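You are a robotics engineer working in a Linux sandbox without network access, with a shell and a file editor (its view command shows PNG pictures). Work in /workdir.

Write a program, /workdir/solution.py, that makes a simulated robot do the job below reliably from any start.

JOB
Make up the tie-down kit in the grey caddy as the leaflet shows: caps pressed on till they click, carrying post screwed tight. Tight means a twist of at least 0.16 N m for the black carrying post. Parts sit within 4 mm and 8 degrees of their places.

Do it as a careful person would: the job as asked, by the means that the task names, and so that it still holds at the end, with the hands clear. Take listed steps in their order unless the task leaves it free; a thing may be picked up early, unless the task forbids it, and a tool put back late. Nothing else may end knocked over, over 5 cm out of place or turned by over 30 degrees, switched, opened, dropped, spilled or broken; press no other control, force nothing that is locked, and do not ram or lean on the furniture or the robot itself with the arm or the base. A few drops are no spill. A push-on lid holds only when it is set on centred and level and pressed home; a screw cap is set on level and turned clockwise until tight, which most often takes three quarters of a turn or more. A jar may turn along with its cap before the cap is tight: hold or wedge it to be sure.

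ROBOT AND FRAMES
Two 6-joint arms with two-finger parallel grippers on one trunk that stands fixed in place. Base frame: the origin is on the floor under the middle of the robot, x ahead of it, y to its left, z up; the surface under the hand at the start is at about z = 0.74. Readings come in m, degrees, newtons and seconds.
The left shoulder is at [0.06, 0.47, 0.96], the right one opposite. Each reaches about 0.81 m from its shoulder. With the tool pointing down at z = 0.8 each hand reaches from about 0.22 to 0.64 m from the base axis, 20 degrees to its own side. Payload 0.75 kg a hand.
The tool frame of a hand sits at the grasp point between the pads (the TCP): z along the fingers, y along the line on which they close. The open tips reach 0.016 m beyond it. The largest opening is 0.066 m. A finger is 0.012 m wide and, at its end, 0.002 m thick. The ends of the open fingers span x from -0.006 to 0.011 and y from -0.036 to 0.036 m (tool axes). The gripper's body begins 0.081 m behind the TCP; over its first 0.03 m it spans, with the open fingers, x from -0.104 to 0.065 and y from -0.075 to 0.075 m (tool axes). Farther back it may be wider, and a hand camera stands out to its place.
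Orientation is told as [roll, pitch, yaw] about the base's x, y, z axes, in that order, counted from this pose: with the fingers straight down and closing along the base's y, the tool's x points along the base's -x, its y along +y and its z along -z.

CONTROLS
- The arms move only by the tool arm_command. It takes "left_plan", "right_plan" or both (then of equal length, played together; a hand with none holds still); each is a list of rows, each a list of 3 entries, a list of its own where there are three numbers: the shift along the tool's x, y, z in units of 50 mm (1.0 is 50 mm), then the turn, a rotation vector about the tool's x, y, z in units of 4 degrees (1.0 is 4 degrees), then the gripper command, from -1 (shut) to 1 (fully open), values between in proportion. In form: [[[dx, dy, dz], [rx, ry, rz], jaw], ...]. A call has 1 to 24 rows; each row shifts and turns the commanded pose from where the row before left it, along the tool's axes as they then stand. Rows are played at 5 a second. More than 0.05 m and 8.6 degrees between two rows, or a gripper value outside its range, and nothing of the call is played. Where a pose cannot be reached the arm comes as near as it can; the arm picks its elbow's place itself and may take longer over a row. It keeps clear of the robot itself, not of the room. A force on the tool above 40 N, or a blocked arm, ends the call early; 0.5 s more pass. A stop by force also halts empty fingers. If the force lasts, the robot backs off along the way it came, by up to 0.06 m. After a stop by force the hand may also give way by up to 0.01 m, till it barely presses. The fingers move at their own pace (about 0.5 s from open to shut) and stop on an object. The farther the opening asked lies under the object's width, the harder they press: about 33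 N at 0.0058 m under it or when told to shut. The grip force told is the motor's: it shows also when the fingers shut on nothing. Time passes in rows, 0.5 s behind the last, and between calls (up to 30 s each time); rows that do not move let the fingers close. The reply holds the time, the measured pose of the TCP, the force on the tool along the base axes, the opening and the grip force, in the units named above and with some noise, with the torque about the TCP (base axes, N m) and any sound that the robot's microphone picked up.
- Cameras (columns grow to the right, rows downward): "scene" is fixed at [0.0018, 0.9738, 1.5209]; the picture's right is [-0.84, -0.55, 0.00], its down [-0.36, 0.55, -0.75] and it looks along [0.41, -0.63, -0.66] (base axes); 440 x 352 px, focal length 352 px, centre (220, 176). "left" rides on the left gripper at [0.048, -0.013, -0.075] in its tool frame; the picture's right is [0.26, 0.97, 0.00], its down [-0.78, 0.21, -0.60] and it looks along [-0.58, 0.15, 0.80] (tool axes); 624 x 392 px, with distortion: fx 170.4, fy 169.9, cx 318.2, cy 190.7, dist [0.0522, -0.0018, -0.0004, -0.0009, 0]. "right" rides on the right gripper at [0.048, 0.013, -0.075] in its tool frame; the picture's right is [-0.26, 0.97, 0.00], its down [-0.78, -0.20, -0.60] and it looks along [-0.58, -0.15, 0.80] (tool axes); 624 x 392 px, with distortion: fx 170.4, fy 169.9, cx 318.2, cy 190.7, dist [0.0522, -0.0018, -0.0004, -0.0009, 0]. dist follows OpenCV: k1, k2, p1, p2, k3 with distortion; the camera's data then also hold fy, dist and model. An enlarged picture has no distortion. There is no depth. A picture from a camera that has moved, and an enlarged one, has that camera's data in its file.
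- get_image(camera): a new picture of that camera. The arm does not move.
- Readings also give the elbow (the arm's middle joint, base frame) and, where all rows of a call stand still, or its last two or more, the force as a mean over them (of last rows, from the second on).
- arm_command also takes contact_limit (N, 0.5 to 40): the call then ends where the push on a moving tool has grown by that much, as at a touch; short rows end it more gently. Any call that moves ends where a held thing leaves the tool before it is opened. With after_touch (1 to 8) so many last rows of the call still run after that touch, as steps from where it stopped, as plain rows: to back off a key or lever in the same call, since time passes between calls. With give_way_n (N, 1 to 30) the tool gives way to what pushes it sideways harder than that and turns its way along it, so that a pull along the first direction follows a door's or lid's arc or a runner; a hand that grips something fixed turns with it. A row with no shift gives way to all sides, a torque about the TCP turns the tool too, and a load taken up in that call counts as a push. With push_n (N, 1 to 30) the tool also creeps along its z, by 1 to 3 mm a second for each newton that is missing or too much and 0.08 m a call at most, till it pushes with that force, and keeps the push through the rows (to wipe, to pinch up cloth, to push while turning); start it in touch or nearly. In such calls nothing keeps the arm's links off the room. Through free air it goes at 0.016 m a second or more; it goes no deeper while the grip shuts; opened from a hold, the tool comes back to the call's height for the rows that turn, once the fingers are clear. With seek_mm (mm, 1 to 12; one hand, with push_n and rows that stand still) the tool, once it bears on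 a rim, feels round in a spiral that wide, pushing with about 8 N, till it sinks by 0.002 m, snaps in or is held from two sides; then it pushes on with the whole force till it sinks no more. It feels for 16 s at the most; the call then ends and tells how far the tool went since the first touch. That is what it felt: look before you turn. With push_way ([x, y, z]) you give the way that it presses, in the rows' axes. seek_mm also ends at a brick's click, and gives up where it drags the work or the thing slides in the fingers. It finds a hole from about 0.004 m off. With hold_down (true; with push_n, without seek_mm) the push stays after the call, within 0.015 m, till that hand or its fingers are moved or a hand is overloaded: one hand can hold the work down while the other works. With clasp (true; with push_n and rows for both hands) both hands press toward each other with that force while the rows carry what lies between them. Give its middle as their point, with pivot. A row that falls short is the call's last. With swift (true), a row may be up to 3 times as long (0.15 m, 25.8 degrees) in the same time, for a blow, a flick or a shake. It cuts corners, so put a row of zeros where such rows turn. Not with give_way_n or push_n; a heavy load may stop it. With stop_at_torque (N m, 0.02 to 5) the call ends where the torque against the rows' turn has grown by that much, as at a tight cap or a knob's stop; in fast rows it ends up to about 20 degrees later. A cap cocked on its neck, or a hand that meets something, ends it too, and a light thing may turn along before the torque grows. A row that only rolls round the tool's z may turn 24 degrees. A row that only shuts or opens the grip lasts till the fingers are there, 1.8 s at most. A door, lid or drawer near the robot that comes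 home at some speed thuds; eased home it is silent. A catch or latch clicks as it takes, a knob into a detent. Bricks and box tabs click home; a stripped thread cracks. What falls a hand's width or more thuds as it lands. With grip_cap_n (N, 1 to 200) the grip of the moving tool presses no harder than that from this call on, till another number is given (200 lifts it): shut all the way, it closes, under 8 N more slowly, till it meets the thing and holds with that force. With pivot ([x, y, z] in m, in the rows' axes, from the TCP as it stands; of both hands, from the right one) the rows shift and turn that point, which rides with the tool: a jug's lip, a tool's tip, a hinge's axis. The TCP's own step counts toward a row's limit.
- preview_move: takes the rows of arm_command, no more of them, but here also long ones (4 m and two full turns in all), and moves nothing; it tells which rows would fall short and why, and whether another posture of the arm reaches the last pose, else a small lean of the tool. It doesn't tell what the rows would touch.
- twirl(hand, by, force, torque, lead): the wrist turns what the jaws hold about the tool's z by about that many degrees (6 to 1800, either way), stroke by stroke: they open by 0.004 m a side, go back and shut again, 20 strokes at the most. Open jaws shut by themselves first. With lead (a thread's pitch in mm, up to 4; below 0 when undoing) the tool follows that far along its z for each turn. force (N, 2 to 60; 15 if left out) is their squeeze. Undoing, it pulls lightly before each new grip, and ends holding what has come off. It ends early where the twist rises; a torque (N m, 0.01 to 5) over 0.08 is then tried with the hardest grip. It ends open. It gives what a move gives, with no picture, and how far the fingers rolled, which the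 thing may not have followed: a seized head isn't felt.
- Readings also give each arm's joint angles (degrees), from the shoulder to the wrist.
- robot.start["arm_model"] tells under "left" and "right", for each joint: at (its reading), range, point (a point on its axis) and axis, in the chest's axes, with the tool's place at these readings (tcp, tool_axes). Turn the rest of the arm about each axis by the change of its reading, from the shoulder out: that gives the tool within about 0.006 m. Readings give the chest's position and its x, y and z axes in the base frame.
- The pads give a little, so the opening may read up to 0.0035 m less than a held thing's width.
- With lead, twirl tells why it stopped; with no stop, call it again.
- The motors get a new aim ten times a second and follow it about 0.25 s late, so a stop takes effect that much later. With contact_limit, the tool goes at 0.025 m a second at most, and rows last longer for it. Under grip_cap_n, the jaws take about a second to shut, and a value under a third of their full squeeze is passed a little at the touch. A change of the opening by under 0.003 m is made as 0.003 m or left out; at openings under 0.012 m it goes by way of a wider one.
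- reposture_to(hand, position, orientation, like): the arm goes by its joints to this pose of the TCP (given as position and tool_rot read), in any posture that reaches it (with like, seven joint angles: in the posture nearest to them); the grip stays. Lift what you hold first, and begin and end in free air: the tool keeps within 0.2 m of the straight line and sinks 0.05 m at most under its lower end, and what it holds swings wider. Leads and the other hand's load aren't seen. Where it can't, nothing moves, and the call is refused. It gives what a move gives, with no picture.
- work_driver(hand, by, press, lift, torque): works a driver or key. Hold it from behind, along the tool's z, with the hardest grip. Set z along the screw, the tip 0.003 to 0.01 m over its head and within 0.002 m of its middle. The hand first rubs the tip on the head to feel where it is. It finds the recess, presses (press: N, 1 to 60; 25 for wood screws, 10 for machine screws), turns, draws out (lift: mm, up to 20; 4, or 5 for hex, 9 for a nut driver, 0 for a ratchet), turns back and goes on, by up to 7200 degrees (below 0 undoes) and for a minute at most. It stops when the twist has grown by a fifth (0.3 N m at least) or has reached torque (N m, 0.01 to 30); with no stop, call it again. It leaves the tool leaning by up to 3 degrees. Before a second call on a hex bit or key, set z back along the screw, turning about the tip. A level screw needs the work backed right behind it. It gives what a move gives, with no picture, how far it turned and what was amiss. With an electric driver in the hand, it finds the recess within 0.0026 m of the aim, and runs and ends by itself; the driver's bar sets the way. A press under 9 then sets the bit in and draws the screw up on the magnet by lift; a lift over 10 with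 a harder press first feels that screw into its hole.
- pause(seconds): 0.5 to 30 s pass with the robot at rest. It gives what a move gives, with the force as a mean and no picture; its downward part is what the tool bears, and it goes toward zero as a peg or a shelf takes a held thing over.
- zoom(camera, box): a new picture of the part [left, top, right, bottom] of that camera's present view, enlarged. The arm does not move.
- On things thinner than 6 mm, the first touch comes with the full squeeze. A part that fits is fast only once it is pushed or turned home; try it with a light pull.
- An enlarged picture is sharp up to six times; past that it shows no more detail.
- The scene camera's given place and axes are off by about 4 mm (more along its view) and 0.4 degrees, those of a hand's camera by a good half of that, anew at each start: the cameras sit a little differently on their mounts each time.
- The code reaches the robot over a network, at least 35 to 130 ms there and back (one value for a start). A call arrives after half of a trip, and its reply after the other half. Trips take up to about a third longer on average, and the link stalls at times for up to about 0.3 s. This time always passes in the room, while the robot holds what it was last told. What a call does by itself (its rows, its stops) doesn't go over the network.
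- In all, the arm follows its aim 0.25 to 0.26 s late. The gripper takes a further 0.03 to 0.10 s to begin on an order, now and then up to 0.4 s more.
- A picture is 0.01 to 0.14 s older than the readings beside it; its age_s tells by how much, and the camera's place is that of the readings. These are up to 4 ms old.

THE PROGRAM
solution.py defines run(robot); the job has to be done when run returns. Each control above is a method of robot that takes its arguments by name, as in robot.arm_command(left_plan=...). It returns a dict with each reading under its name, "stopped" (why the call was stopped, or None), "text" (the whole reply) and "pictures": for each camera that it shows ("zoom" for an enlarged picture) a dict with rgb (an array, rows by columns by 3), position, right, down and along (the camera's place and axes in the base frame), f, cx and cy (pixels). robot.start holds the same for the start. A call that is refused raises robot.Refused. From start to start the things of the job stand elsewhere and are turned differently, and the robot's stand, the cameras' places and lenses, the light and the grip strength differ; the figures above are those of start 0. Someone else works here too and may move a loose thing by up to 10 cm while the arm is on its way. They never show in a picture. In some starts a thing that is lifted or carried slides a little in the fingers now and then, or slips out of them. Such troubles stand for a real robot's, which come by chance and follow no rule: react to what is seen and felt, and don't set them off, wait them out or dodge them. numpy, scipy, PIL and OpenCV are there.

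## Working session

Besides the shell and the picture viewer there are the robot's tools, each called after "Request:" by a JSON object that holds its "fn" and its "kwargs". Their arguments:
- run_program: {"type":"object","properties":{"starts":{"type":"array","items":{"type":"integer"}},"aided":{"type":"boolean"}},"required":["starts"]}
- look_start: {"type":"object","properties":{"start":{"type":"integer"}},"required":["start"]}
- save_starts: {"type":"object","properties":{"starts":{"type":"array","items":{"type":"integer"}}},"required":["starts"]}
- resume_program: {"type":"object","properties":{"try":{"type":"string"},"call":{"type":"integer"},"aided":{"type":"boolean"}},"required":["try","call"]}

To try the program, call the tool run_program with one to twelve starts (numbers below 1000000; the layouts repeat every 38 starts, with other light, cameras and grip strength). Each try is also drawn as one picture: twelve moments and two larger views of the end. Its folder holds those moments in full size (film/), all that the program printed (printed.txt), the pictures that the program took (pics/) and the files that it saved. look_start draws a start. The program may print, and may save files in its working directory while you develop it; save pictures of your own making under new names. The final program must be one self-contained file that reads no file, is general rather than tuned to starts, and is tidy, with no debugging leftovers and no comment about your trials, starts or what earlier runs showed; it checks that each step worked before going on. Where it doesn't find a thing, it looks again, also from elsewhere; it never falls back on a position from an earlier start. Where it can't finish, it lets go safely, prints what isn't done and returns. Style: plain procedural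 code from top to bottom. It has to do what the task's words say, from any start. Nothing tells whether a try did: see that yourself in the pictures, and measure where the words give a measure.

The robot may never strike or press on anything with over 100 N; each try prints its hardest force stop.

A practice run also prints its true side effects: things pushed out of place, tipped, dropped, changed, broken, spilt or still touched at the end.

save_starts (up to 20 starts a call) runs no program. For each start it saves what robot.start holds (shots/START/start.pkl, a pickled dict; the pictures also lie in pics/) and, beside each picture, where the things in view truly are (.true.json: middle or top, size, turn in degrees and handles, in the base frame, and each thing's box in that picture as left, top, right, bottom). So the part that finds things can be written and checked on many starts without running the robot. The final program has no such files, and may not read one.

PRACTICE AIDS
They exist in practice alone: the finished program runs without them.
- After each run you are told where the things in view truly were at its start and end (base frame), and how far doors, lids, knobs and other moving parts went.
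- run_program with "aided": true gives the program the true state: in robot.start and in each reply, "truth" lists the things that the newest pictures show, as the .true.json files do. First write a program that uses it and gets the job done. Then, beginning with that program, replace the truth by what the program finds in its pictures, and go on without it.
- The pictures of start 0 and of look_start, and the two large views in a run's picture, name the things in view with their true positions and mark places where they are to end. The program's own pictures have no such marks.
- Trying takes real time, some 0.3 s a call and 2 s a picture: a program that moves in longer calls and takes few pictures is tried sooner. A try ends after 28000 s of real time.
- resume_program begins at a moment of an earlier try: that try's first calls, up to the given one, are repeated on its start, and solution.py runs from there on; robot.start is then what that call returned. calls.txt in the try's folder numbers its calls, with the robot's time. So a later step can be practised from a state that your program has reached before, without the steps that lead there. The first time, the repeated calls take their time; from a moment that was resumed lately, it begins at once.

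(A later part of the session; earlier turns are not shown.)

```bash
cd /workdir && cat src/60_plan.py src/70_do.py
```

```text
# ---------------------------------------------------------------- room for the hands, and the choice of grasps

PINCH = np.array([3, 0, 12]) * MM
TIP = np.array([[-4, 0, 16], [10, 0, 16]]) * MM
TILTS = (0, 10, 20, 28, 35, 42, 49, 56)
STEEP = TILTS[3:]
BLOCKED = 100.0


def grasps(x, y, z, toe, yaws, width, cost=0.0, tilts=TILTS, final=True):
    """Ways to pinch a point of a part, with the fingertips no lower than toe; the tool leans about the closing line.

    A grasp that isn't final only serves to bring the part to a better place on the table.
    """
    found = []
    for yaw in yaws:
        for tilt in sorted({sign * tilt for tilt in tilts for sign in (-1, 1)}):
            G = flat(x * MM, y * MM, z * MM, yaw * DEG) @ spin(1, tilt * DEG) @ DOWN @ shift(*-PINCH)
            G = raised(G, max(0, toe * MM - apply(G, TIP)[:, 2].min()))
            found.append({"pose": G, "width": width * MM, "cost": cost, "final": final, "play": (2.5 if width < 10 else 4.5) * MM})
    return found


GRASPS = {
    "buckle": (grasps(0, 11, 7, 2.5, (90, -90), 34) + grasps(0, -5, 7, 2.5, (90, -90), 34, 1.0)
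               + grasps(12, 0, 6, 2, (0, 180), 46, 2.0) + grasps(-12, 0, 6, 2, (0, 180), 46, 2.0)
               + grasps(0, 0, 7, 2.5, (65, 115, -65, -115), 38, 8.0, STEEP, False)),
    "hook": (grasps(-5, -4.2, 4, 0.7, (-28, 152), 8) + grasps(-11, -1, 4, 0.7, (-28, 152), 8, 0.1)
             + grasps(25.5, 0, 4, 0.7, (0, 180, 18, 198), 44, 1.2) + grasps(-34, 0, 4, 0.7, (15, 195, 45, 225), 28, 7.0)
             + [grasp for a in (-20, 10, 35) for grasp in grasps(25.5 + 18 * np.cos(a * DEG), 18 * np.sin(a * DEG), 4, 0.7,
                                                                 (a + 90, a - 90), 8.5, 3.0, STEEP, False)]),
    "blue": grasps(0, 0, 11, 5, (0,), 54),
    "yellow": grasps(0, 0, 11, 5, (0,), 54),
    "cap": grasps(0, 0, 7, 2.5, (0,), 30),
    "guard": (grasps(-4, 19, 33, 26, (180,), 4) + grasps(19, -4, 33, 26, (-90,), 4)
              + grasps(-4, 19, 33, 26, (0,), 4, 1.2) + grasps(19, -4, 33, 26, (90,), 4, 1.2)
              + grasps(-4, 19, 33, 26, (155, 205, 25, -25), 6, 8.0, STEEP, False)
              + grasps(19, -4, 33, 26, (-65, -115, 65, 115), 6, 8.0, STEEP, False)),
    "post": (grasps(-3, 0, 87, 0, (0,), 39.5, 0.0, (0,))
             + grasps(0, 0, 90, 0, (0,), 39.5, 0.0, (20, 30, 38, 45, 52, 60, 75, 90, 105, 120, 135), False)),
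    "caddy": [grasp for side in (-1, 1) for along in np.linspace(-1, 1, 9)
              for grasp in grasps(105 * along, 98 * side, 18, 11, (0, 180), 4, 0.0, TILTS[:5])
              + grasps(158 * side, 48 * along, 18, 11, (90, -90), 4, 0.0, TILTS[:5])],
}
TURNS = {kind: spin(2, np.arange(0, 360, 15 if kind in ROUND + ("post",) else 360) * DEG) for kind in GRASPS}


def lowest_tip(T):
    """Where the shut fingertips of a tool in this pose first touch a level top."""
    tips = apply(T, TIP)
    return tips[tips[:, 2] < tips[:, 2].min() + 1.5 * MM].mean(0)


def wide_gap(width):
    return np.minimum(OPEN, width + 13 * MM)


def easy_gap(width):
    return np.maximum(width + 5 * MM, 14 * MM)


def hand_outline():
    """Points on the underside of a shut hand, in the tool frame, and which way each moves as the fingers open."""
    fingers = [(x, side * y, 16 - back, side)
               for back in (0, 4, 8, 13, 19, 26, 34, 43, 58, 84) for side in (-1, 1)
               for x in np.linspace(max(-22, -4 - 0.31 * back), min(27, 10 + 0.25 * back), 4)
               for y in (min(0.09 * back, 5), min(27, 2 + 0.43 * back))]
    body = [(x, y, z, 0) for x0, x1, half, z in ((-22, 22, 75, -81), (35, 65, 28, -74), (-104, -40, 36, -100), (-104, -104, 36, -150))
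            for x in np.linspace(x0, x1, 5) for y in np.linspace(-half, half, half // 6)]
    points = np.unique(np.array(fingers + body), axis=0)
    return points[:, :3] * MM, points[:, 3:] * [0, 0.5, 0]


HAND_POINTS, OPENING = hand_outline()
BODY = HAND_POINTS[:, 2] < -0.05

# Balls round the hand and the wrist (x, y, z, radius), with the margin that the robot keeps to itself.
BALLS = np.array([(x, side * y, z, r) for side in (-1, 1) for x, y, z, r in (
    (2, 33, 10, 21), (0, 31, -29, 41), (0, 40, -85, 53), (60, 14, -88, 22), (-104, 17, -115, 25), (0, 10, -145, 50), (0, 0, -195, 52))]) * MM


def off_robot(poses):
    """By how much a hand in each of these poses keeps clear of the arms' base plate and of their feet."""
    x, y, z = np.moveaxis(placed(poses, BALLS[:, :3]), -1, 0)
    plate = norm(np.maximum([x - 0.165, z - 0.83], 0), axis=0)
    feet = norm(np.maximum([x - 0.152, np.abs(np.abs(y) - 0.47) - 0.07, z - 0.92], 0), axis=0)
    return (np.minimum(plate, feet) - BALLS[:, 3]).min(-1)


def draw_heights(skip=None):
    """Maps, to the millimetre, how high the known things stand, and how deep each place lies in unknown ground."""
    caddy = caddy_pose()
    pieces = [(apply(pose, solid), 1) for kind, pose in [("caddy", caddy)] + in_caddy(caddy) for solid in SOLIDS[kind]]
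    pieces += [(apply(part["pose"], POINTS[part["kind"]]), 7) for part in loose + doubtful if part is not skip]
    heights = np.kron(cell["bin"], np.full((4, 4), BIN_HEIGHT, np.float32))
    for points, margin in sorted(pieces, key=lambda piece: piece[0][:, 2].max()):
        hull = cv2.convexHull(np.round((points[:, :2] - ORIGIN) / MM)[:, ::-1].astype(np.int32))
        cv2.fillConvexPoly(heights, hull, points[:, 2].max() - TABLE)
        cv2.polylines(heights, [hull], True, points[:, 2].max() - TABLE, margin)
    heights[:168] = 0.09
    cell["heights"] = heights
    cell["near"] = cv2.dilate(heights, cv2.getStructuringElement(cv2.MORPH_ELLIPSE, (9, 9)))
    cell["unknown"] = cv2.distanceTransform((~cell["bare"]).astype(np.uint8), cv2.DIST_L2, 3) * GRID
    unseen = np.kron(cell["unknown"] > 0.01, np.ones((4, 4), np.float32))
    cell["around"] = cv2.dilate(np.maximum(heights, 0.05 * unseen), np.ones((37, 37), np.uint8))


def height_at(name, points):
    index = np.clip(np.round((points[..., :2] - ORIGIN) / MM).astype(int), 0, [999, 1999])
    return cell[name][index[..., 0], index[..., 1]]


def overhang(X):
    """A cost for reaching over ground that was never seen bare; the robot's own side of the table is known."""
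    depth = map_value("unknown", X) * (X[..., 0] > 0.24)
    slack = np.clip((X[..., 2] - TABLE - 0.07) * 0.3, 0, None) + 0.005
    return (np.clip(depth - slack, 0, None).max(-1) / 0.02) ** 1.5


def nearness(X):
    """A cost for a hand whose outline X comes near things; BLOCKED where it would touch them."""
    over = X[..., 2] - TABLE - BODY * 0.006
    return (BLOCKED * (over < height_at("heights", X) - 0.0005).any(-1)
            + np.minimum((over < height_at("near", X) - 0.003).sum(-1) * 0.2, 1.5)
            + 0.5 * (over < height_at("around", X) + 0.005)[:, BODY].any(-1) + overhang(X))


def costs(hand, poses, gap):
    """How awkward it is to have the tool in each of these poses, with the fingers so far apart."""
    ok = (np.abs(poses[..., 2, 1]) < 0.12) & (poses[..., 2, 2] < -0.25)
    q = joints_for(hand, poses[ok])
    room = np.minimum(leeway(q), leeway(joints_for(hand, raised(poses[ok], 0.04))))
    ok[ok] = room > 0
    q, room, poses, gaps = q[room > 0], room[room > 0], poses[ok], np.broadcast_to(gap, ok.shape)[ok]
    near = [nearness(placed(poses[n:n + 300], HAND_POINTS + OPENING * gaps[n:n + 300, None, None]))
            for n in range(0, len(poses) + 1, 300)]
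    clear = np.minimum(off_robot(poses), off_robot(lookout(poses)))
    result = np.full(ok.shape, BLOCKED)
    result[ok] = (np.concatenate(near) + (np.arccos(np.clip(-poses[:, 2, 2], -1, 1)) / (35 * DEG)) ** 2
                  + np.where(clear < 0, BLOCKED, np.clip(2 - clear / 0.008, 0, None))
                  + np.clip(1 - room / (20 * DEG), 0, 1) ** 2 * 1.5 + 0.05 * q[:, 5] ** 2)
    return result


def can_be_at(hand, T):
    """Whether the arm reaches a pose about, with the hand's body clear of the table, the things and the robot."""
    body = apply(T, HAND_POINTS[BODY])
    clear = off_robot(T) > -3 * MM and (body[:, 2] - TABLE > height_at("heights", body) + 3 * MM).all()
    return clear and leeway(joints_for(hand, T)) > -2.5 * DEG


def lookout(tools):
    """Where a hand looks from before it grasps."""
    return raised(tools @ shift(0, 0, -0.03), 0.018)


def poised(hand, tools):
    """Whether the hand stands about at the lookout of each of these grasps."""
    D = inv(tool(hand)) @ lookout(tools)
    return (norm(D[..., :3, 3], axis=-1) < 0.025) & (np.trace(D, axis1=-2, axis2=-1) > 2 + 2 * np.cos(25 * DEG))


def grasp_costs(kind, poses, gap, detour=0.0):
    """The costs by pose of the part, hand, grasp and turn of a round part; detour is that of a hand that isn't poised."""
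    held, width, cost = (np.array([[grasp[key]] for grasp in GRASPS[kind]]) for key in ("pose", "width", "cost"))
    tools = np.array(poses)[:, None, None] @ TURNS[kind] @ held
    return np.stack([costs(hand, tools, gap(width)) + cost / 2 + detour * ~poised(hand, tools) for hand in HANDS], 1)


def chosen(kind, cost):
    """The hand and the grasp for the least of the costs by hand, grasp and turn."""
    h, g, t = np.unravel_index(cost.argmin(), cost.shape)
    return HANDS[h], dict(GRASPS[kind][g], pose=TURNS[kind][t] @ GRASPS[kind][g]["pose"])


def free_spots():
    """Bare places of the table where a part may be set down in between: in the reach of both hands, and of each alone."""
    taken = ~cell["bare"] | (cell["near"][::4, ::4] > 0)
    room = cv2.distanceTransform((~taken).astype(np.uint8), cv2.DIST_L2, 5) * GRID
    free, spots = (room > 0.052) & (PLACES[..., 0] < 0.62), []
    for near in [(0.3, 0.0)] * 9 + [(0.4, 0.45), (0.4, 0.2), (0.4, -0.25)] * 3:
        if free.any():
            worth = np.minimum(room, 0.085) - 0.15 * norm(PLACES - near, axis=2) + free
            spots.append(PLACES.reshape(-1, 2)[worth.argmax()])
            free &= norm(PLACES - spots[-1], axis=2) > 0.05 + 0.15 * abs(spots[-1][1])
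    return spots


def best_stop(kind, holds, near):
    """Lays a part on the bare table as upright as may be. Each way to hold it is a cost, a hand and a grasp.

    Returns the best way with its whole cost, and the part's pose on the table.
    """
    tilts = np.arange(-72, 73, 3) * DEG
    tools = spin(1, tilts) @ DOWN
    lowest, ways = placed(tools, HAND_POINTS)[..., 2].min(1), []
    for cost, hand, grasp in holds:
        poses = tools @ inv(grasp["pose"])
        lean = lean_of(kind, poses) / DEG
        guess = cost + np.where(lean < TIPPING[kind], lean / 8, 14 + lean / 10)
        for n in np.flatnonzero(placed(poses, POINTS[kind])[..., 2].min(1) < lowest + 2 * MM):
            ways.append((guess[n] + (tilts[n] / (35 * DEG)) ** 2, guess[n], hand, grasp, poses[n]))
    turns = np.array([flat(x, y, TABLE, yaw) for x, y in free_spots() for yaw in np.arange(0, 360, 30) * DEG])
    best = (BLOCKED, HANDS[0], None, None)
    for _, cost, hand, grasp, pose in sorted(ways, key=lambda way: way[0])[:60 * bool(len(turns))]:
        stops = turns @ grounded(kind, pose)
        total = cost + costs(hand, raised(stops @ grasp["pose"], 2 * MM), easy_gap(grasp["width"]))
        total += 3 * norm(stops[:, :2, 3] - near[:2], axis=1)
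        if total.min() < best[0]:
            best = (total.min(), hand, grasp, stops[total.argmin()])
    return best


def plan_rescue(part, detour):
    """As plan, for a part that lies tipped, in the caddy or far off: it is pinched across any line that is about level."""
    kind, pose = part["kind"], part["pose"]
    slides = np.array([(0, 0, 0)] + [(-10, 0, -5), (10, 0, -5)] * (kind == "guard")) * MM
    lines = [(apply(turn @ grasp["pose"], PINCH + slide), (turn @ grasp["pose"])[:3, 1], grasp["width"], grasp["cost"] + slide.any())
             for grasp in GRASPS[kind] if grasp["pose"][2, 2] < -0.999 for turn in TURNS[kind][:12] for slide in slides]
    if kind != "post":
        lines += [(point * [1, 1, 0] + MIDDLES[kind] * [0, 0, 1], np.eye(3)[2], 2 * MIDDLES[kind][2], 2.0) for point, *_ in lines[:1]]
    floor, found = FLOOR * over_caddy(centre(kind, pose), -0.005), []
    for point, way, width, cost in lines:
        x, y, z = apply(raised(pose, -TABLE), point) / MM
        way = pose[:3, :3] @ way
        for skew in (0, -15, 15, -30, 30) * int(abs(way[2]) < 0.55):
            yaw = np.arctan2(way[1], way[0]) / DEG + skew
            found += grasps(x, y, z - 1, floor + 0.7, (yaw - 90, yaw + 90), width / MM + 3 + 10 * abs(way[2]) + abs(skew) / 10,
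                            cost + 6 * abs(way[2]) + abs(skew) / 4, TILTS + (63,))
    tools = raised(np.array([grasp["pose"] for grasp in found]).reshape(-1, 4, 4), TABLE)
    gaps = wide_gap(np.array([grasp["width"] for grasp in found]))
    holds = [(cost + grasp["cost"], hand, dict(grasp, pose=inv(pose) @ T, play=0.03)) for hand in HANDS
             for cost, grasp, T in zip(costs(hand, tools, gaps) + detour * ~poised(hand, tools), found, tools) if cost < BLOCKED]
    return best_stop(kind, sorted(holds, key=lambda hold: hold[0])[:300], pose[:3, 3])


def plan_drag(part, detour):
    """As plan, for a flat part that is too far off or under the plate's lip: the shut fingertips press on it and drag it."""
    kind, pose = part["kind"], part["pose"]
    tops = np.vstack([solid.mean(0) + (solid - solid.mean(0)) * (kind != "hook") * 0.72 for solid in SOLIDS[kind]])
    tops = tops[np.unique(np.round(tops[:, :2] / 0.01), axis=0, return_index=True)[1]]
    spots = apply(pose, tops * [1, 1, 0] + MIDDLES[kind] * [0, 0, 2])
    leans = [grasp["pose"] for grasp in grasps(0, 0, 0, 0, range(0, 360, 15), 0, 0.0, (20, 35, 49, 56, 60))]
    tools = np.array([shift(*spot - lowest_tip(T)) @ T for spot in spots for T in leans])
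    cost = np.array([costs(hand, tools, 0.0) + detour * ~poised(hand, tools) for hand in HANDS])
    h, n = np.unravel_index(cost.argmin(), cost.shape)
    ways = np.array([shift(*way) for mm in (30, 55) for way in ring(0, 0, 0, mm, 16)])
    bumps = (height_at("heights", placed(ways @ pose, POINTS[kind])) > 0).mean(1)
    after = costs(HANDS[h], ways @ tools[n], 0.0) + 200 * bumps + grasp_costs(kind, ways @ pose, wide_gap).min((1, 2, 3)) / 2
    return cost.min() + 8, HANDS[h], {"pose": inv(pose) @ tools[n], "width": 0.0}, ways[after.argmin()] @ pose


def plan(part, seat, detour=0.0):
    """The next leg of a part's way to its seat: the cost of the whole way, the hand, the tool's pose on the part
    and the part's pose on the table at the end of this leg (None where it goes straight to its seat)."""
    kind = part["kind"]
    draw_heights(skip=part)
    if part["stray"]:
        return plan_rescue(part, detour)
    take = grasp_costs(kind, [part["pose"]], wide_gap, detour)[0]
    finish = grasp_costs(kind, [caddy_pose() @ seat], easy_gap)[0].min(-1)
    finish[:, [not grasp["final"] for grasp in GRASPS[kind]]] = BLOCKED
    onward, stop = finish, None
    if (take.min(-1) + finish).min() > 3:
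        yaws = np.arange(0, 360, 360 if kind in ROUND else 20) * DEG
        stops = [flat(x, y, TABLE, yaw) @ rest for x, y in free_spots() for rest in RESTS[kind]
                 for yaw in (yaws[:1] if kind == "post" and rest[2, 2] > 0.9 else yaws)]
        if stops:
            there = grasp_costs(kind, stops, wide_gap).min(-1)
            via = np.full_like(finish, BLOCKED)
            for _ in range(2):
                ways = there + (there + np.minimum(finish, via)).min((1, 2), keepdims=True) + 2.5
                via = ways.min(0)
            if (take.min(-1) + via).min() < (take.min(-1) + finish).min():
                onward, stop = via, ways.argmin(0)
    total = take + onward[..., None]
    if finish.min() >= BLOCKED:
        raise Trouble(f"the {kind}'s seat is out of reach")
    if total.min() >= BLOCKED:
        rescue, under_lip = plan_rescue(part, detour), centre(kind, part["pose"])[0] < LIP + 0.04
        return rescue if kind in ("guard", "post") or rescue[0] < BLOCKED and not under_lip else plan_drag(part, detour)
    return total.min(), *chosen(kind, total), None if stop is None else stops[stop.flat[total.min(-1).argmin()]]

# ---------------------------------------------------------------- getting about and looking round

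VIEWS = {"left": ((-20, 0.3, -15, 0), (10, 0.3, -15, 0), (10, 0.3, -15, 45), (10, 0.3, 0, 30), (0, 0.4, 10, 0),
                  (0, 0.55, 20, 0), (-15, 0.55, 20, 0), (-60, 0.55, 20, -90), (-45, 0.4, 10, 0),
                  (-45, 0.42, -15, 135), (-5, 0.38, -15, 155)),
         "right": ((-20, 0.3, -15, 0), (-30, 0.3, -15, -45), (-45, 0.3, -15, -45), (-60, 0.5, 15, 45),
                   (-50, 0.55, 20, 0), (-40, 0.5, 15, 45), (-35, 0.5, 15, 0), (-45, 0.42, -15, -135), (-5, 0.38, -15, -155))}


def posture(hand, outward, radius, tilt, turn=0, z=1.0):
    """A pose of the tool in its arm's plane; the angles are in degrees."""
    x, y, _ = shoulder(hand)
    return (flat(x, y, z, outward * SIDE[hand] * DEG) @ shift(radius, 0, 0)
            @ spin(1, -tilt * DEG) @ DOWN @ spin(2, turn * DEG))


def swing(hand, goal, gap=None):
    """Goes by the joints to a pose high above the table, from another one."""
    arms[hand]["parked"] = False
    follow(hand, sweep(hand, arms[hand]["q"], joints_for(hand, goal)), gap)


def routes(hand, start, goal):
    """Ways between two poses of the tool: by the joints, or turning about one axis either way round; also bent aside."""
    t = np.linspace(0, 1, 41)[:, None]
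    a, b = (within_limits(joints_for(hand, T)) for T in (start, goal))
    ways = [true_tool(hand, a + (b - a) * t)]
    turn = Rotation.from_matrix(goal[:3, :3] @ start[:3, :3].T).as_rotvec()
    for whole in (turn, turn * (1 - 2 * np.pi / (norm(turn) + 1e-9))):
        ways.append(start + (goal - start) * t[..., None])
        ways[-1][:, :3, :3] = Rotation.from_rotvec(whole * t).as_matrix() @ start[:3, :3]
    for aside in np.vstack([np.zeros(3), ring(0, 0, 0, 70, 8), ring(0, 0, 0, 140, 8)]):
        for way in ways:
            poses = way.copy()
            poses[:, :3, 3] += aside * np.sin(np.pi * t)
            yield poses


def travel(hand, goal, gap=None):
    """Takes the hand to a pose, over all that stands in the way. A load is carried slowly, level and low."""
    arm, start = arms[hand], tool(hand)
    load, points = arm["load"], HAND_POINTS + OPENING * max(arm["gap"], gap or 0)
    if load:
        points = np.vstack([points, apply(load["held"], POINTS[load["kind"]][::len(POINTS[load["kind"]]) // 40 + 1])])
    margin, step, slope = (0.014, 0.022, 1.0) if load else (0.03, 0.035, 0.6)
    best = (np.inf,)
    for poses in routes(hand, start, goal):
        X = placed(poses, points)
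        lift = (TABLE + height_at("around", X) + margin - X[..., 2]).max(1)
        needed = poses[:, 2, 3] + (lift if load else np.maximum(lift, 0))
        needed[[0, -1]] = np.maximum(needed, poses[:, 2, 3])[[0, -1]]
        way = np.cumsum(np.r_[0, norm(np.diff(X[..., :2], axis=0), axis=2).mean(1)])
        poses[:, 2, 3] = (needed - slope * np.clip(np.abs(way - way[:, None]) - 0.01, 0, None)).max(1)
        wanted = joints_for(hand, poses)
        q = within_limits(wanted)
        tools = true_tool(hand, q)
        X = placed(tools, points)
        rows = np.maximum(norm(np.diff(poses[:, :3, 3], axis=0), axis=1) / step, np.abs(np.diff(q, axis=0)).max(1) / (7.5 * DEG))
        risk = 1 + 8 * overhang(X)
        if load:
            carried = poses @ load["held"]
            risk += ((X[..., 2].min(1) - TABLE) / 0.03 + 1.5 * over_caddy(carried[:, :3, 3], 0.02)
                     + lean_of(load["kind"], carried) / (20 * DEG))
        grazes = (X[..., 2] - TABLE < height_at("around", X) + margin / 2).any(1) | (off_robot(tools) < 3 * MM)
        cost = rows @ risk[1:] + 500 * grazes.sum() + 300 * np.abs(q - wanted).max() + 1000 * (rows.max() > 4)
        if cost < best[0]:
            best = cost, poses, q, np.cumsum(np.r_[0, rows + 1e-6])
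    _, poses, q, run = best
    across = list(np.stack([np.interp(eased(run[-1]) * run[-1], run, angles) for angles in q.T], 1))
    up, down = (line(hand, A, B, step) if norm(A - B) > 2 * MM else [] for A, B in ((start, poses[0]), (poses[-1], goal)))
    arm["parked"] = False
    follow(hand, up + across + down, gap)
    resync(hand, arm["aim"])


def park(hand):
    if not arms[hand]["parked"]:
        (travel if "heights" in cell else swing)(hand, posture(hand, -5, 0.25, 0, 0, 1.03))
        arms[hand]["parked"] = True


def clear_way_for(hand):
    park(HANDS[1 - HANDS.index(hand)])


def look_round(hand):
    """Wide pictures from high above this hand's half of the table."""
    clear_way_for(hand)
    pics = []
    for view in VIEWS[hand]:
        (travel if "heights" in cell else swing)(hand, posture(hand, *view), OPEN)
        stay(hand)
        pics.append(look(hand))
        if "mat" not in arms[hand]:
            arms[hand]["tips"].append(look(hand, tool(hand)[:3, 3], 2.2))
    if "mat" not in arms[hand]:
        arms[hand]["mat"] = mat_colour(pics)
        calibrate_fingers(arms[hand]["tips"])
    return pics


def learn_from(pic):
    """Learns from a picture that should show the caddy; returns whether it shows that the caddy isn't there."""
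    if share_in_view(pic, caddy_pose()) < 0.3:
        return False
    T, found, info = sight_caddy(pic, caddy_pose(), True)
    return not (found > 0.55 and learn(pic, T, info))


def calibrate(hand):
    """Looks at the caddy from postures like those of the work, to learn how far off this arm's readings are."""
    clear_way_for(hand)
    for aside, short, tilt, turn in ((0, 0.1, 0, 0), (8, 0.04, 0, 60), (-8, 0.04, 0, -60), (0, 0.12, 30, 0), (0, 0.16, 15, 0)):
        middle = caddy_pose()[:3, 3]
        x, y = middle[:2] - shoulder(hand)[:2]
        outward = (np.arctan2(y, x) / DEG - aside) * SIDE[hand]
        radius = min(np.hypot(x, y) - short, 0.52 + 0.004 * tilt)
        goal = posture(hand, outward, radius, tilt, turn, np.clip(0.71 + 0.75 * (np.hypot(x, y) - radius), 0.88, 1.0))
        if costs(hand, goal[None], OPEN)[0] < 5:
            travel(hand, goal)
            stay(hand)
            if learn_from(look(hand, middle, 1.3)) and learn_from(look(hand)):
                find_caddy(hand)


def survey():
    """Finds the caddy, the loose parts and the bare table."""
    pics = look_round("right") + look_round("left")
    if not locate_caddy(pics):
        raise Trouble("the caddy wasn't found")
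    for pic in pics:
        learn_from(pic)
    for hand in HANDS:
        if not arms[hand].get("calibrated"):
            map_table(pics)
            draw_heights()
            calibrate(hand)
            arms[hand]["calibrated"] = True
    map_table(pics)
    loose[:] = doubtful[:] = []
    note_parts(pics)
    for kind, pose in [("caddy", caddy_pose())] + [(part["kind"], part["pose"]) for part in loose]:
        clear_ground(kind, pose)
    cell["was bare"] = cell["bare"] | cell.get("was bare", False)
    return pics


def clear_ground(kind, pose):
    """Ground that a known thing covers or hides isn't unknown."""
    hull = cv2.convexHull(np.round((apply(pose, POINTS[kind])[:, :2] - ORIGIN) / GRID)[:, ::-1].astype(np.int32))
    cell["bare"] |= (grown(cv2.fillConvexPoly(np.zeros_like(cell["table"]), hull, 1), 5) & cell["table"]) > 0


def look_near(hand, place, count=3):
    """Wide pictures from above a place of the table: the clearest view first, and then from well apart."""
    clear_way_for(hand)
    arm = arms[hand]
    x, y = place[:2] - shoulder(hand)[:2]
    far = np.hypot(x, y)
    views = np.array([posture(hand, (np.arctan2(y, x) + aside / far) / DEG * SIDE[hand], np.clip(far - short, 0.22, 0.56),
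                              np.clip((far - 0.45) * 100, 0, 25), turn, 0.92)
                      for short in (0.12, 0.04, -0.03, -0.09) for aside in (-0.07, 0, 0.07) for turn in (-45, 0, 45)])
    worth = -np.minimum(costs(hand, views, OPEN), 20) - 3 * norm(views[:, :2, 3] - place[:2], axis=1)
    round_about = place + np.vstack([ring(0, 0, 0, r) for r in (10, 30, 60, 100)])[None]
    for n, q in enumerate(joints_for(hand, views)):
        view = dict(arm["lens"], hand=hand, q=q, gap=arm["gap"] if arm["load"] else OPEN, load=arm["load"])
        worth[n] += 8 * lifted(view, hidden(view) == 0, round_about).mean()
    pics = []
    for _ in range(count):
        view = views[worth.argmax()]
        travel(hand, view, None if arm["load"] else OPEN)
        stay(hand)
        pics.append(look(hand))
        worth -= 30 * np.clip(0.12 - norm(views[:, :2, 3] - view[:2, 3], axis=1), 0, None)
    return pics


def find_caddy(hand):
    """Finds the caddy again after it has been moved."""
    before = caddy_pose()
    if not locate_caddy(look_near(hand, before[:3, 3])):
        raise Trouble("the caddy wasn't found")
    clear_ground("caddy", caddy_pose())
    draw_heights()
```

```bash
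cd /workdir && cat src/75_take.py src/80_put.py src/90_run.py
```

```text
# ---------------------------------------------------------------- taking and setting down

def grip(hand, kind, pose, grasp):
    """Shuts the fingers on a thing at a measured pose."""
    arm, goal = arms[hand], pose @ grasp["pose"]
    cell["handled"] = True
    top = TABLE + RIM * MM if kind == "caddy" else apply(pose, POINTS[kind])[:, 2].max()
    over = top - apply(goal, TIP)[:, 2].min()
    move(hand, raised(goal, over + 12 * MM), wide_gap(grasp["width"]))
    align(hand, raised(goal, over + 3 * MM), 1.5 * MM)
    lower(hand, goal)
    stay(hand, 3, 0.0)
    if abs(arm["gap"] + 1 * MM - grasp["width"]) > grasp["play"] or arm["gap"] < 1 * MM:
        stay(hand, 2, wide_gap(grasp["width"]))
        raise Trouble(f"the grip missed the {kind}")
    held = inv(grasp["pose"] @ nudge(offset(goal, tool(hand)) * [1, 0, 1, 0, 1, 0]))
    arm["load"] = {"kind": kind, "held": held, "taken": held, "width": arm["gap"] + 1 * MM, "gap": arm["gap"],
                   "pinch": shift(*PINCH) @ spin(1, np.arctan2(-goal[2, 0], -goal[2, 2]))}


def drag(hand, touch, way):
    """Presses the shut fingertips on a part and drags it along the table."""
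    move(hand, raised(touch, 0.014), 0.0)
    align(hand, raised(touch, 0.007), 1.5 * MM)
    lower(hand, raised(touch, -3 * MM))
    move(hand, shift(*way) @ tool(hand), step=0.005, push_n=5, push_way=list(-tool(hand)[2, :3]))
    resync(hand)
    move(hand, raised(tool(hand), 0.02), step=0.01)


def take(part, seat):
    """Picks a part up for the next leg of its way. Returns the hand and where the leg ends, as plan does."""
    kind, looker = part["kind"], None
    for looks in range(8):
        cell["last seen"] = part["pose"]
        cost, hand, grasp, stop = plan(part, seat, 0.25 * looks ** 2)
        if cost >= BLOCKED:
            break
        ready = looker == hand and poised(hand, part["pose"] @ grasp["pose"])
        if ready and not grasp["width"]:
            drag(hand, pose @ grasp["pose"], (stop - part["pose"])[:3, 3])
            part["pose"], looker = stop, None
            continue
        if ready:
            forget(part)
            cell["misses"] += [part] * bool(part["stray"])
            grip(hand, kind, pose, grasp)
            move(hand, raised(pose @ grasp["pose"], 0.016), step=0.01)
            return hand, stop
        clear_way_for(hand)
        draw_heights()
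        travel(hand, lookout(part["pose"] @ grasp["pose"]), OPEN)
        stay(hand)
        looker, pose = hand, inspect(hand, part)
        if pose is None:
            break
    forget(part)
    cell["misses"].append(part)
    raise Trouble(f"no way to take the {kind} to its place" if cost >= BLOCKED else f"the {kind} isn't where it was")


def holding(hand):
    load = arms[hand]["load"]
    return bool(load) and arms[hand]["gap"] > max(load["gap"] - 4 * MM, load["gap"] / 2)


def load_pose(hand):
    return tool(hand) @ arms[hand]["load"]["held"]


def refit_load(pic):
    """Refits the held part's pose in the fingers; where it doesn't show as it was taken, it has slid or swung there."""
    arm, load = arms[pic["hand"]], pic["load"]
    kind = "lever" if load["kind"] == "buckle" else load["kind"]
    pinch, usual = inv(arm["mount"]) @ load["pinch"], inv(arm["mount"]) @ load["taken"]
    cover = hidden(pic, with_load=False)

    def refit(start, mm, degrees):
        sigma = np.r_[1.8 * MM, 0.7 * MM, mm * MM, 0.8 * DEG, degrees * DEG, 0.8 * DEG]
        T, found, _ = fit(pic, kind, start, screened(pic, kind, start), sigma, (8, 5, 3.5, 2.5, 2), inv(start) @ pinch)
        shown, due = (len(edges(pic, PATTERNS[kind], pose, cover)[0]) + 1 for pose in (T, usual))
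        slid = offset(pinch, T @ inv(usual) @ pinch) * [1, 0, 1, 0, 1, 0]
        unlikely = norm(slid / spread(100, 200)) + max(0, -slid[2] - 1.5 * MM) / (10 * MM)
        return found * min(1, 1.2 * shown / due) - unlikely, T, slid

    found, T, _ = refit(usual, 0.5, 0.5)
    if found < 0.75:
        poses = pinch @ spin(1, np.arange(-36, 37, 4) * DEG) @ inv(pinch) @ usual
        shifts = grid(1 * MM, (pinch[:3, 0], -10 * MM, 10 * MM), (pinch[:3, 2], -3 * MM, 14 * MM))
        starts = scan(pic, kind, poses, shifts, cover, 2.5)[:4] + [T]
        better, moved, slid = max((refit(start, 1.8, 2.5) for start in starts), key=lambda result: result[0])
        if better > max(found + 0.15, 0.45):
            T, load["taken"] = moved, load["pinch"] @ nudge(slid) @ inv(load["pinch"]) @ load["taken"]
    load["held"] = arm["mount"] @ T


def look_at_load(hand):
    """A picture of the held part, by which its pose in the fingers is renewed."""
    load = arms[hand]["load"]
    stay(hand)
    if not holding(hand):
        raise Trouble(f"the {load['kind']} has left the fingers")
    pic = look(hand, centre(load["kind"], load_pose(hand)), 1.7)
    refit_load(pic)
    return pic


def aim_for(hand, pose):
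    """The pose for the held part, turned as suits the arm if it is round."""
    load = arms[hand]["load"]
    poses = pose @ TURNS[load["kind"]]
    tools = poses @ inv(load["held"])
    cost = costs(hand, raised(tools, 3 * MM), easy_gap(load["width"]))
    return poses[(cost + 0.15 * np.abs(joints_for(hand, tools)[:, 5] - arms[hand]["q"][5])).argmin()]


def let_go(hand, rise):
    load = arms[hand]["load"]
    arms[hand]["load"] = None
    stay(hand, 3, easy_gap(load["width"]))
    move(hand, raised(tool(hand), rise), step=0.01)


def set_down(hand, stop):
    """Puts the held part on the table; returns it as a loose part."""
    load = arms[hand]["load"]
    kind = load["kind"]
    draw_heights()
    pose = aim_for(hand, stop)
    travel(hand, raised(pose, 0.016) @ inv(load["held"]))
    look_at_load(hand)
    if not can_be_at(hand, pose @ inv(load["held"])):
        raise Trouble(f"the {kind} has swung in the fingers")
    move(hand, raised(pose, 0.012) @ inv(load["held"]))
    lower(hand, raised(pose, -1.5 * MM) @ inv(load["held"]))
    if load_pose(hand)[2, 3] > pose[2, 3] + 9 * MM and not load.get("blocked"):
        load["blocked"] = True
        raise Trouble(f"something is in the {kind}'s way")
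    cell.update({"last seen": pose, "at seat": False})
    let_go(hand, 0.04)
    if lean_of(kind, pose) > TIPPING[kind] * DEG:
        raise Trouble(f"the {kind} isn't upright yet")
    loose.append({"kind": kind, "pose": laid_flat(kind, pose), "score": 1.0, "stray": False})
    return loose[-1]


def put_aside(hand):
    """Sets the held part down on the bare table, where that is easiest."""
    load = arms[hand]["load"]
    draw_heights()
    stop = best_stop(load["kind"], [(0.0, hand, {"pose": inv(load["held"]), "width": load["width"]})], tool(hand)[:3, 3])[3]
    if stop is None:
        raise Trouble(f"there is no room to set the {load['kind']} down")
    set_down(hand, stop)

# ---------------------------------------------------------------- putting parts in

ENTRY = {"buckle": 22, "hook": 28, "blue": 69.5, "yellow": 69.5, "cap": 69.5, "guard": 25.5, "post": 24.5}
FASTENED = ("cap", "post")
PROUD = {"cap": 5 * MM, "post": 7 * MM}
PROBES = ((0, 0), (-2.2, 0), (2.2, 0), (0, -1.8), (0, 1.8), (0, 0))
REACH = {"post": 0.575, "cap": 0.615}


def caddy_in(pic, things=()):
    """The caddy's pose as this hand finds it in the picture that it has just taken, or else in a wide one."""
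    for wide, rough, enough, doubt in ((False, False, 0.55, 1), (True, False, 0.6, 1), (False, True, 0.65, 9),
                                       (True, True, 0.65, 9), (False, False, 0.42, 0)):
        view = look(pic["hand"]) if wide else pic
        T, found, info = sight_caddy(view, caddy_pose(), rough, things)
        if found > enough:
            doubt_caddy(1.5 * doubt, 0.5 * doubt)
            if learn(view, T, info):
                T = sight_caddy(view, caddy_pose(), False, things)[0] if rough else T
                draw_heights()
                return camera(view) @ T
    raise Trouble("the caddy isn't where it was")


def beyond_reach(caddy):
    """By how much a seat lies too far from the shoulders, or too near the plate. Caps and post need an upright hand."""
    places = np.array([(caddy @ seat)[:2, 3] for _, seat in SEATS[len(seated):]])
    far = np.min([norm(places - shoulder(hand)[:2], axis=1) for hand in HANDS], 0)
    reach = [REACH.get(kind, 0.665) for kind, _ in SEATS[len(seated):]]
    return max((far - reach).max(), LIP + 0.045 - places[:, 0].min())


def in_the_way(caddy):
    """How many loose parts the caddy would touch at this pose."""
    return sum((np.abs(apply(inv(caddy) @ part["pose"], POINTS[part["kind"]])[:, :2]) < [0.175, 0.115]).all(1).any()
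               for part in loose)


def slide_caddy(urgent):
    """Slides a caddy that is out of reach into reach by its wall; unless that is urgent, only where the way is free."""
    caddy = caddy_pose()
    if beyond_reach(caddy) <= 0:
        return
    slides = [shift(*way) for mm in range(15, 200, 10) for way in ring(0, 0, 0, mm, 36)]
    slide = min(slides, key=lambda slide: norm(slide[:2, 3]) + 0.03 * in_the_way(slide @ caddy)
                + 50 * max(0, beyond_reach(slide @ caddy) + 0.006))
    if in_the_way(slide @ caddy) and not urgent:
        return
    draw_heights()
    way = slide[:2, 3] / norm(slide[:2, 3])
    levers = np.array([(caddy @ grasp["pose"])[:2, 3] - caddy[:2, 3] for grasp in GRASPS["caddy"]])
    skew = 40 * np.abs(levers @ [-way[1], way[0]]) - 10 * levers @ way
    hand, grasp = chosen("caddy", grasp_costs("caddy", [caddy], wide_gap)[0] + skew[:, None])
    clear_way_for(hand)
    travel(hand, raised(caddy @ grasp["pose"], 0.08), OPEN)
    stay(hand)
    seen = caddy_in(look(hand, caddy[:3, 3], 1.2))
    if apart(seen, caddy) > 0.02:
        raise Trouble("the caddy isn't where it was")
    grip(hand, "caddy", seen, grasp)
    try:
        move(hand, slide @ tool(hand), step=0.006)
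    finally:
        let_go(hand, 0.04)
    find_caddy(hand)


def misfit(kind, pose, seat):
    """How far a part is from its seat: sideways, upward, and by what angle."""
    d = offset(seat, pose)
    lean = np.arccos(min(1, seat[:3, 2] @ pose[:3, 2]))
    return norm(d[:2]), d[2], lean if kind in ROUND + ("post",) else norm(d[3:])


def insert(hand, seat):
    """Lowers the held part onto its seat, by what the hand's camera shows. Returns with the part still held.

    Where it is blocked though the hand was on the spot, the next try is made a little to one side.
    """
    load = arms[hand]["load"]
    kind, caddy = load["kind"], caddy_pose()
    entry, foot = ENTRY[kind] * MM - seat[2, 3], POINTS[kind][POINTS[kind][:, 2] < 0.6 * MM]
    draw_heights()
    seat = inv(caddy) @ aim_for(hand, caddy @ seat)

    def over(height):
        across = tool(hand)[:3, 1]
        x, y, _ = np.array(probes[0]) * MM @ [np.cross(across, [0, 0, 1]), across]
        goal = shift(x, y, height) @ caddy @ seat @ inv(load["held"])
        if not can_be_at(hand, goal):
            raise Trouble(f"the {kind} can't be brought to its seat as it is held")
        return goal

    cell.update({"heard": "", "at seat": True})
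    probes = list(PROBES)
    travel(hand, over(entry + 0.014))
    for _ in PROBES:
        for _ in range(4):
            caddy = caddy_in(look_at_load(hand))
            if apart(tool(hand), over(0)) < 4 * MM:
                break
            move(hand, over(entry + 0.012))
        align(hand, over(entry + 0.003), 0.9 * MM)
        lower(hand, over(1 * MM))
        if "snap" in cell["heard"]:
            return
        on_the_spot = apart(tool(hand), over(0)) < 1.5 * MM
        caddy = caddy_in(look_at_load(hand))
        aside, above, angle = misfit(kind, load_pose(hand), caddy @ seat)
        heights = apply(inv(caddy @ seat) @ load_pose(hand), foot)[:, 2]
        guided = above < entry - 3 * MM if kind in FASTENED else above < 5 * MM or heights.max() < min(entry - 7 * MM, 12 * MM)
        if guided and aside < 4.5 * MM and angle < 12 * DEG:
            return
        probes = probes[int(on_the_spot):]
        move(hand, raised(tool(hand), entry + 0.012 - heights.min()), step=0.01)
    raise Trouble(f"the {kind} didn't go onto its seat")


def on_seat(hand, kind, seat, proud=0.0):
    """The pose of a part that has been let go, if it is on its seat or stands no more than proud above; else None."""
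    stay(hand, 2, max(arms[hand]["asked"], 0.05))
    place = centre(kind, caddy_pose() @ seat)
    pic = look(hand, place, np.clip(norm(place - (tool(hand) @ arms[hand]["mount"])[:3, 3]) / 0.085, 1.7, 3))
    caddy = caddy_in(pic, [(kind, caddy_pose() @ seat)])
    T = inv(camera(pic)) @ raised(caddy @ seat, proud / 2)
    sigma = np.r_[2 * MM, 2 * MM, 2 * MM + proud / 3, 2 * DEG, 2 * DEG, 4 * DEG]
    T, found, _ = best_fit(fit(pic, kind, start, screened(pic, kind, start), sigma, (10, 6, 4, 2.5, 2)) for start in T @ facets(kind))
    aside, above, angle = misfit(kind, camera(pic) @ T, caddy @ seat)
    enough, slack = {"guard": (0.4, 2.5 * MM), "hook": (0.7, 0)}.get(kind, (0.58, 0))
    if found < enough:
        return None
    sits = aside < 3.6 * MM and -3.3 * MM - slack < above < 3.4 * MM + slack + proud and angle < 7 * DEG + 10 * (slack + proud)
    return camera(pic) @ T if sits else None


def click_on(hand, seat):
    """Presses a cap that sits loose on its spindle home, with the shut fingertips and the hand as upright as can be."""
    for _ in range(3):
        if "snap" in cell["heard"]:
            return
        cap = on_seat(hand, "cap", seat, PROUD["cap"])
        if cap is None:
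            raise Trouble("the cap doesn't sit on its spindle")
        poses = cap @ TURNS["cap"][:, None] @ [grasp["pose"] for grasp in grasps(0, 0, 20, 16, (0,), 0, 0.0, range(0, 30, 4))]
        cost = costs(hand, raised(poses, 0.004), 0.0) + 30 * (1 + poses[..., 2, 2])
        touch = poses.reshape(-1, 4, 4)[cost.argmin()]
        touch = shift(*apply(cap, np.array([0, 0, 0.016])) - lowest_tip(touch)) @ touch
        travel(hand, raised(touch, 0.02), 0.0)
        align(hand, raised(touch, 0.007), 1.5 * MM)
        lower(hand, touch)
        bear_down(hand, touch)
        move(hand, raised(touch, 0.03), step=0.012)
    if "snap" not in cell["heard"]:
        raise Trouble("the cap didn't click")


def tighten(hand):
    """Turns on in small steps; returns whether the twist has come to about twice the 0.16 N m that count as tight."""
    twists = []
    while len(twists) < 20 and max(twists, default=0) < 0.42:
        wind(hand, 1, 1.5 * DEG)
        twists.append(arms[hand]["twist"])
    return twists[-1] >= 0.42 or np.mean(twists[-3:]) > 0.28


def screw_on(hand):
    """Turns the post that stands on its stud clockwise till it is tight, pressing down so that the caddy stays."""
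    arm, place, tight = arms[hand], tool(hand)[:3, 3], False
    for stroke in range(1, 12):
        while arm["q"][5] < 130 * DEG and not tight:
            free = wind(hand, min(24, int((140 - arm["q"][5] / DEG) / 3.5)), 3.5 * DEG, stop_at_torque=0.15)
            tight = (not free or arm["twist"] > 0.2) and tighten(hand)
        resync(hand)
        if tight:
            return
        stay(hand, 2, wide_gap(arm["load"]["width"]))
        roll(hand, -165 * DEG, 8 * DEG)
        move(hand, raised(shift(*place - tool(hand)[:3, 3]), -min(stroke * 1.1, 6) * MM) @ tool(hand))
        stay(hand, 3, 0.0)
        if not holding(hand):
            break
    raise Trouble("the post didn't get tight")


def grip_on_seat(kind, seat):
    """Takes hold again of a part that was left at its seat, by touch if it doesn't show well; returns the hand."""
    draw_heights()
    cost = grasp_costs(kind, [caddy_pose() @ seat], wide_gap)[0]
    cost[:, [not grasp["final"] for grasp in GRASPS[kind]]] = BLOCKED
    hand, grasp = chosen(kind, cost)
    if cost.min() >= BLOCKED:
        raise Trouble(f"the {kind}'s seat is out of reach")
    clear_way_for(hand)
    travel(hand, raised(caddy_pose() @ seat @ grasp["pose"], 0.05), OPEN)
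    seen = on_seat(hand, kind, seat, PROUD.get(kind, 0.0))
    if seen is None and kind == "post":
        raise Trouble("the post doesn't stand on its stud")
    pose = raised(caddy_pose() @ seat, 2.5 * MM)
    grip(hand, kind, pose if seen is None else shift(*(seen - pose)[:3, 3]) @ pose, grasp)
    return hand

# ---------------------------------------------------------------- the job

def begin(robot):
    cell.clear()
    cell.update(robot=robot, failures=(Trouble, robot.Refused, ValueError, cv2.error), heard="", misses=[], fallen=set(),
                state=np.zeros(33), covariance=np.diag(np.r_[ERROR_SPREAD, ERROR_SPREAD, 0, 0, 0] ** 2))
    loose[:] = doubtful[:] = seated[:] = []
    take_readings(robot.start)
    for n, hand in enumerate(HANDS):
        arm, lens = arms[hand], robot.start["pictures"][hand]
        mount = inv(forward(hand, arm["q"])) @ given_pose(lens)
        arm.update({"errors": cell["state"][15 * n:15 * n + 15], "lens": lens, "given mount": mount, "mount": mount.copy(),
                    "lag": np.zeros((2, 6)), "asked": OPEN, "load": None, "parked": False, "tips": []})
        resync(hand)
        move(hand, raised(tool(hand), max(0, 1.0 - tool(hand)[2, 3])))


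def fetch(kind, seat):
    """Gets a part of this kind into a hand that can put it on the seat, a fallen one first; returns that hand."""
    if cell["at seat"] and kind not in FASTENED and not any(part["kind"] == kind and part["stray"] for part in loose):
        cell["at seat"] = False
        hand = grip_on_seat(kind, seat)
        move(hand, raised(tool(hand), ENTRY[kind] * MM - seat[2, 3] + 0.012), step=0.01)
        put_aside(hand)
    if not any(part["kind"] == kind for part in loose):
        find_stray(survey(), kind, cell["last seen"])
    parts = [part for part in loose if part["kind"] == kind]
    if not parts:
        raise Trouble(f"no {kind} is in sight")
    part = min(parts, key=lambda part: min(plan(part, seat)[0], BLOCKED) - 5 * part["score"] - 50 * part["stray"])
    for _ in range(7):
        hand, stop = take(part, seat)
        if stop is None:
            return hand
        part = set_down(hand, stop)
    raise Trouble(f"the {kind} didn't get near enough to its seat")


def bring(kind, seat, urgent):
    """Brings a part of this kind onto its seat; returns the hand, which still holds it."""
    hand = next((hand for hand in HANDS if holding(hand)), None)
    if not hand:
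        slide_caddy(urgent or kind in FASTENED)
        hand = fetch(kind, seat)
    insert(hand, seat)
    return hand


def finish(hand, kind, seat):
    """Fastens a part that is on its seat where the leaflet asks for it, lets it go and checks that it sits well."""
    cell["last seen"] = caddy_pose() @ seat
    if kind == "post" and not holding(hand):
        hand = grip_on_seat(kind, seat)
    try:
        if kind == "post":
            screw_on(hand)
    finally:
        if arms[hand]["load"]:
            let_go(hand, 0.04)
    if kind == "cap":
        click_on(hand, seat)
    if on_seat(hand, kind, seat) is None:
        raise Trouble(f"the {kind} doesn't sit on its seat")


def recover(kind, seat):
    """After a failed step, draws the hand up and looks what has changed. Returns the hand if the part is on its seat."""
    hand = min(HANDS, key=lambda hand: arms[hand]["parked"])
    arm, caddy = arms[hand], caddy_pose()
    resync(hand)
    if arm["load"]:
        cell["last seen"] = load_pose(hand)
    if not holding(hand):
        arm["load"] = None
        stay(hand, 2, min(OPEN, max(arm["asked"], arm["gap"] + 0.008)))
    move(hand, raised(tool(hand), np.clip(TABLE + 0.13 - tool(hand)[2, 3], 0.02, 0.08)), step=0.015)
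    place = centre(kind, cell["last seen"])
    pics = look_near(hand, place)
    if sum(map(learn_from, pics)) > 1:
        find_caddy(hand)
    if arm["load"]:
        note_parts(pics)
        if norm(offset(caddy, caddy_pose()) / spread(10, 3)) < 1:
            put_aside(hand)
        return None
    if norm((place - centre(kind, caddy @ seat))[:2]) < 0.06:
        look_near(hand, centre(kind, caddy_pose() @ seat), 1)
        if on_seat(hand, kind, seat, PROUD.get(kind, 0.0)) is not None:
            return hand
    if cell["handled"] or len(misses(kind, place)) > 1:
        cell["fallen"].add(kind)
        find_stray(pics, kind, cell["last seen"])
    note_parts(pics)
    return None


def fit_in(kind, seat):
    """Does one step of the leaflet, trying again where it fails; returns whether it is done."""
    cell.update({"handled": False, "at seat": False})
    for attempt in range(12):
        try:
            hand = recover(kind, seat) if attempt else None
            finish(hand or bring(kind, seat, attempt > 1), kind, seat)
            seated.append((kind, seat))
            return True
        except cell["failures"] as trouble:
            print(trouble)
    return False


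def withdraw():
    """Sets down what is still held and takes both hands clear."""
    for hand in HANDS:
        with suppress(*cell["failures"]):
            if holding(hand):
                put_aside(hand)
        with suppress(*cell["failures"]):
            park(hand)


def run(robot):
    begin(robot)
    for _ in range(3):
        with suppress(*cell["failures"]):
            survey()
            cell["last seen"] = caddy_pose()
            break
    for kind, seat in SEATS:
        if "last seen" not in cell or not fit_in(kind, seat):
            break
    withdraw()
    left = [kind for kind, _ in SEATS[len(seated):]]
    print("Not done: " + ", ".join(left) if left else "The kit is made up.")
```

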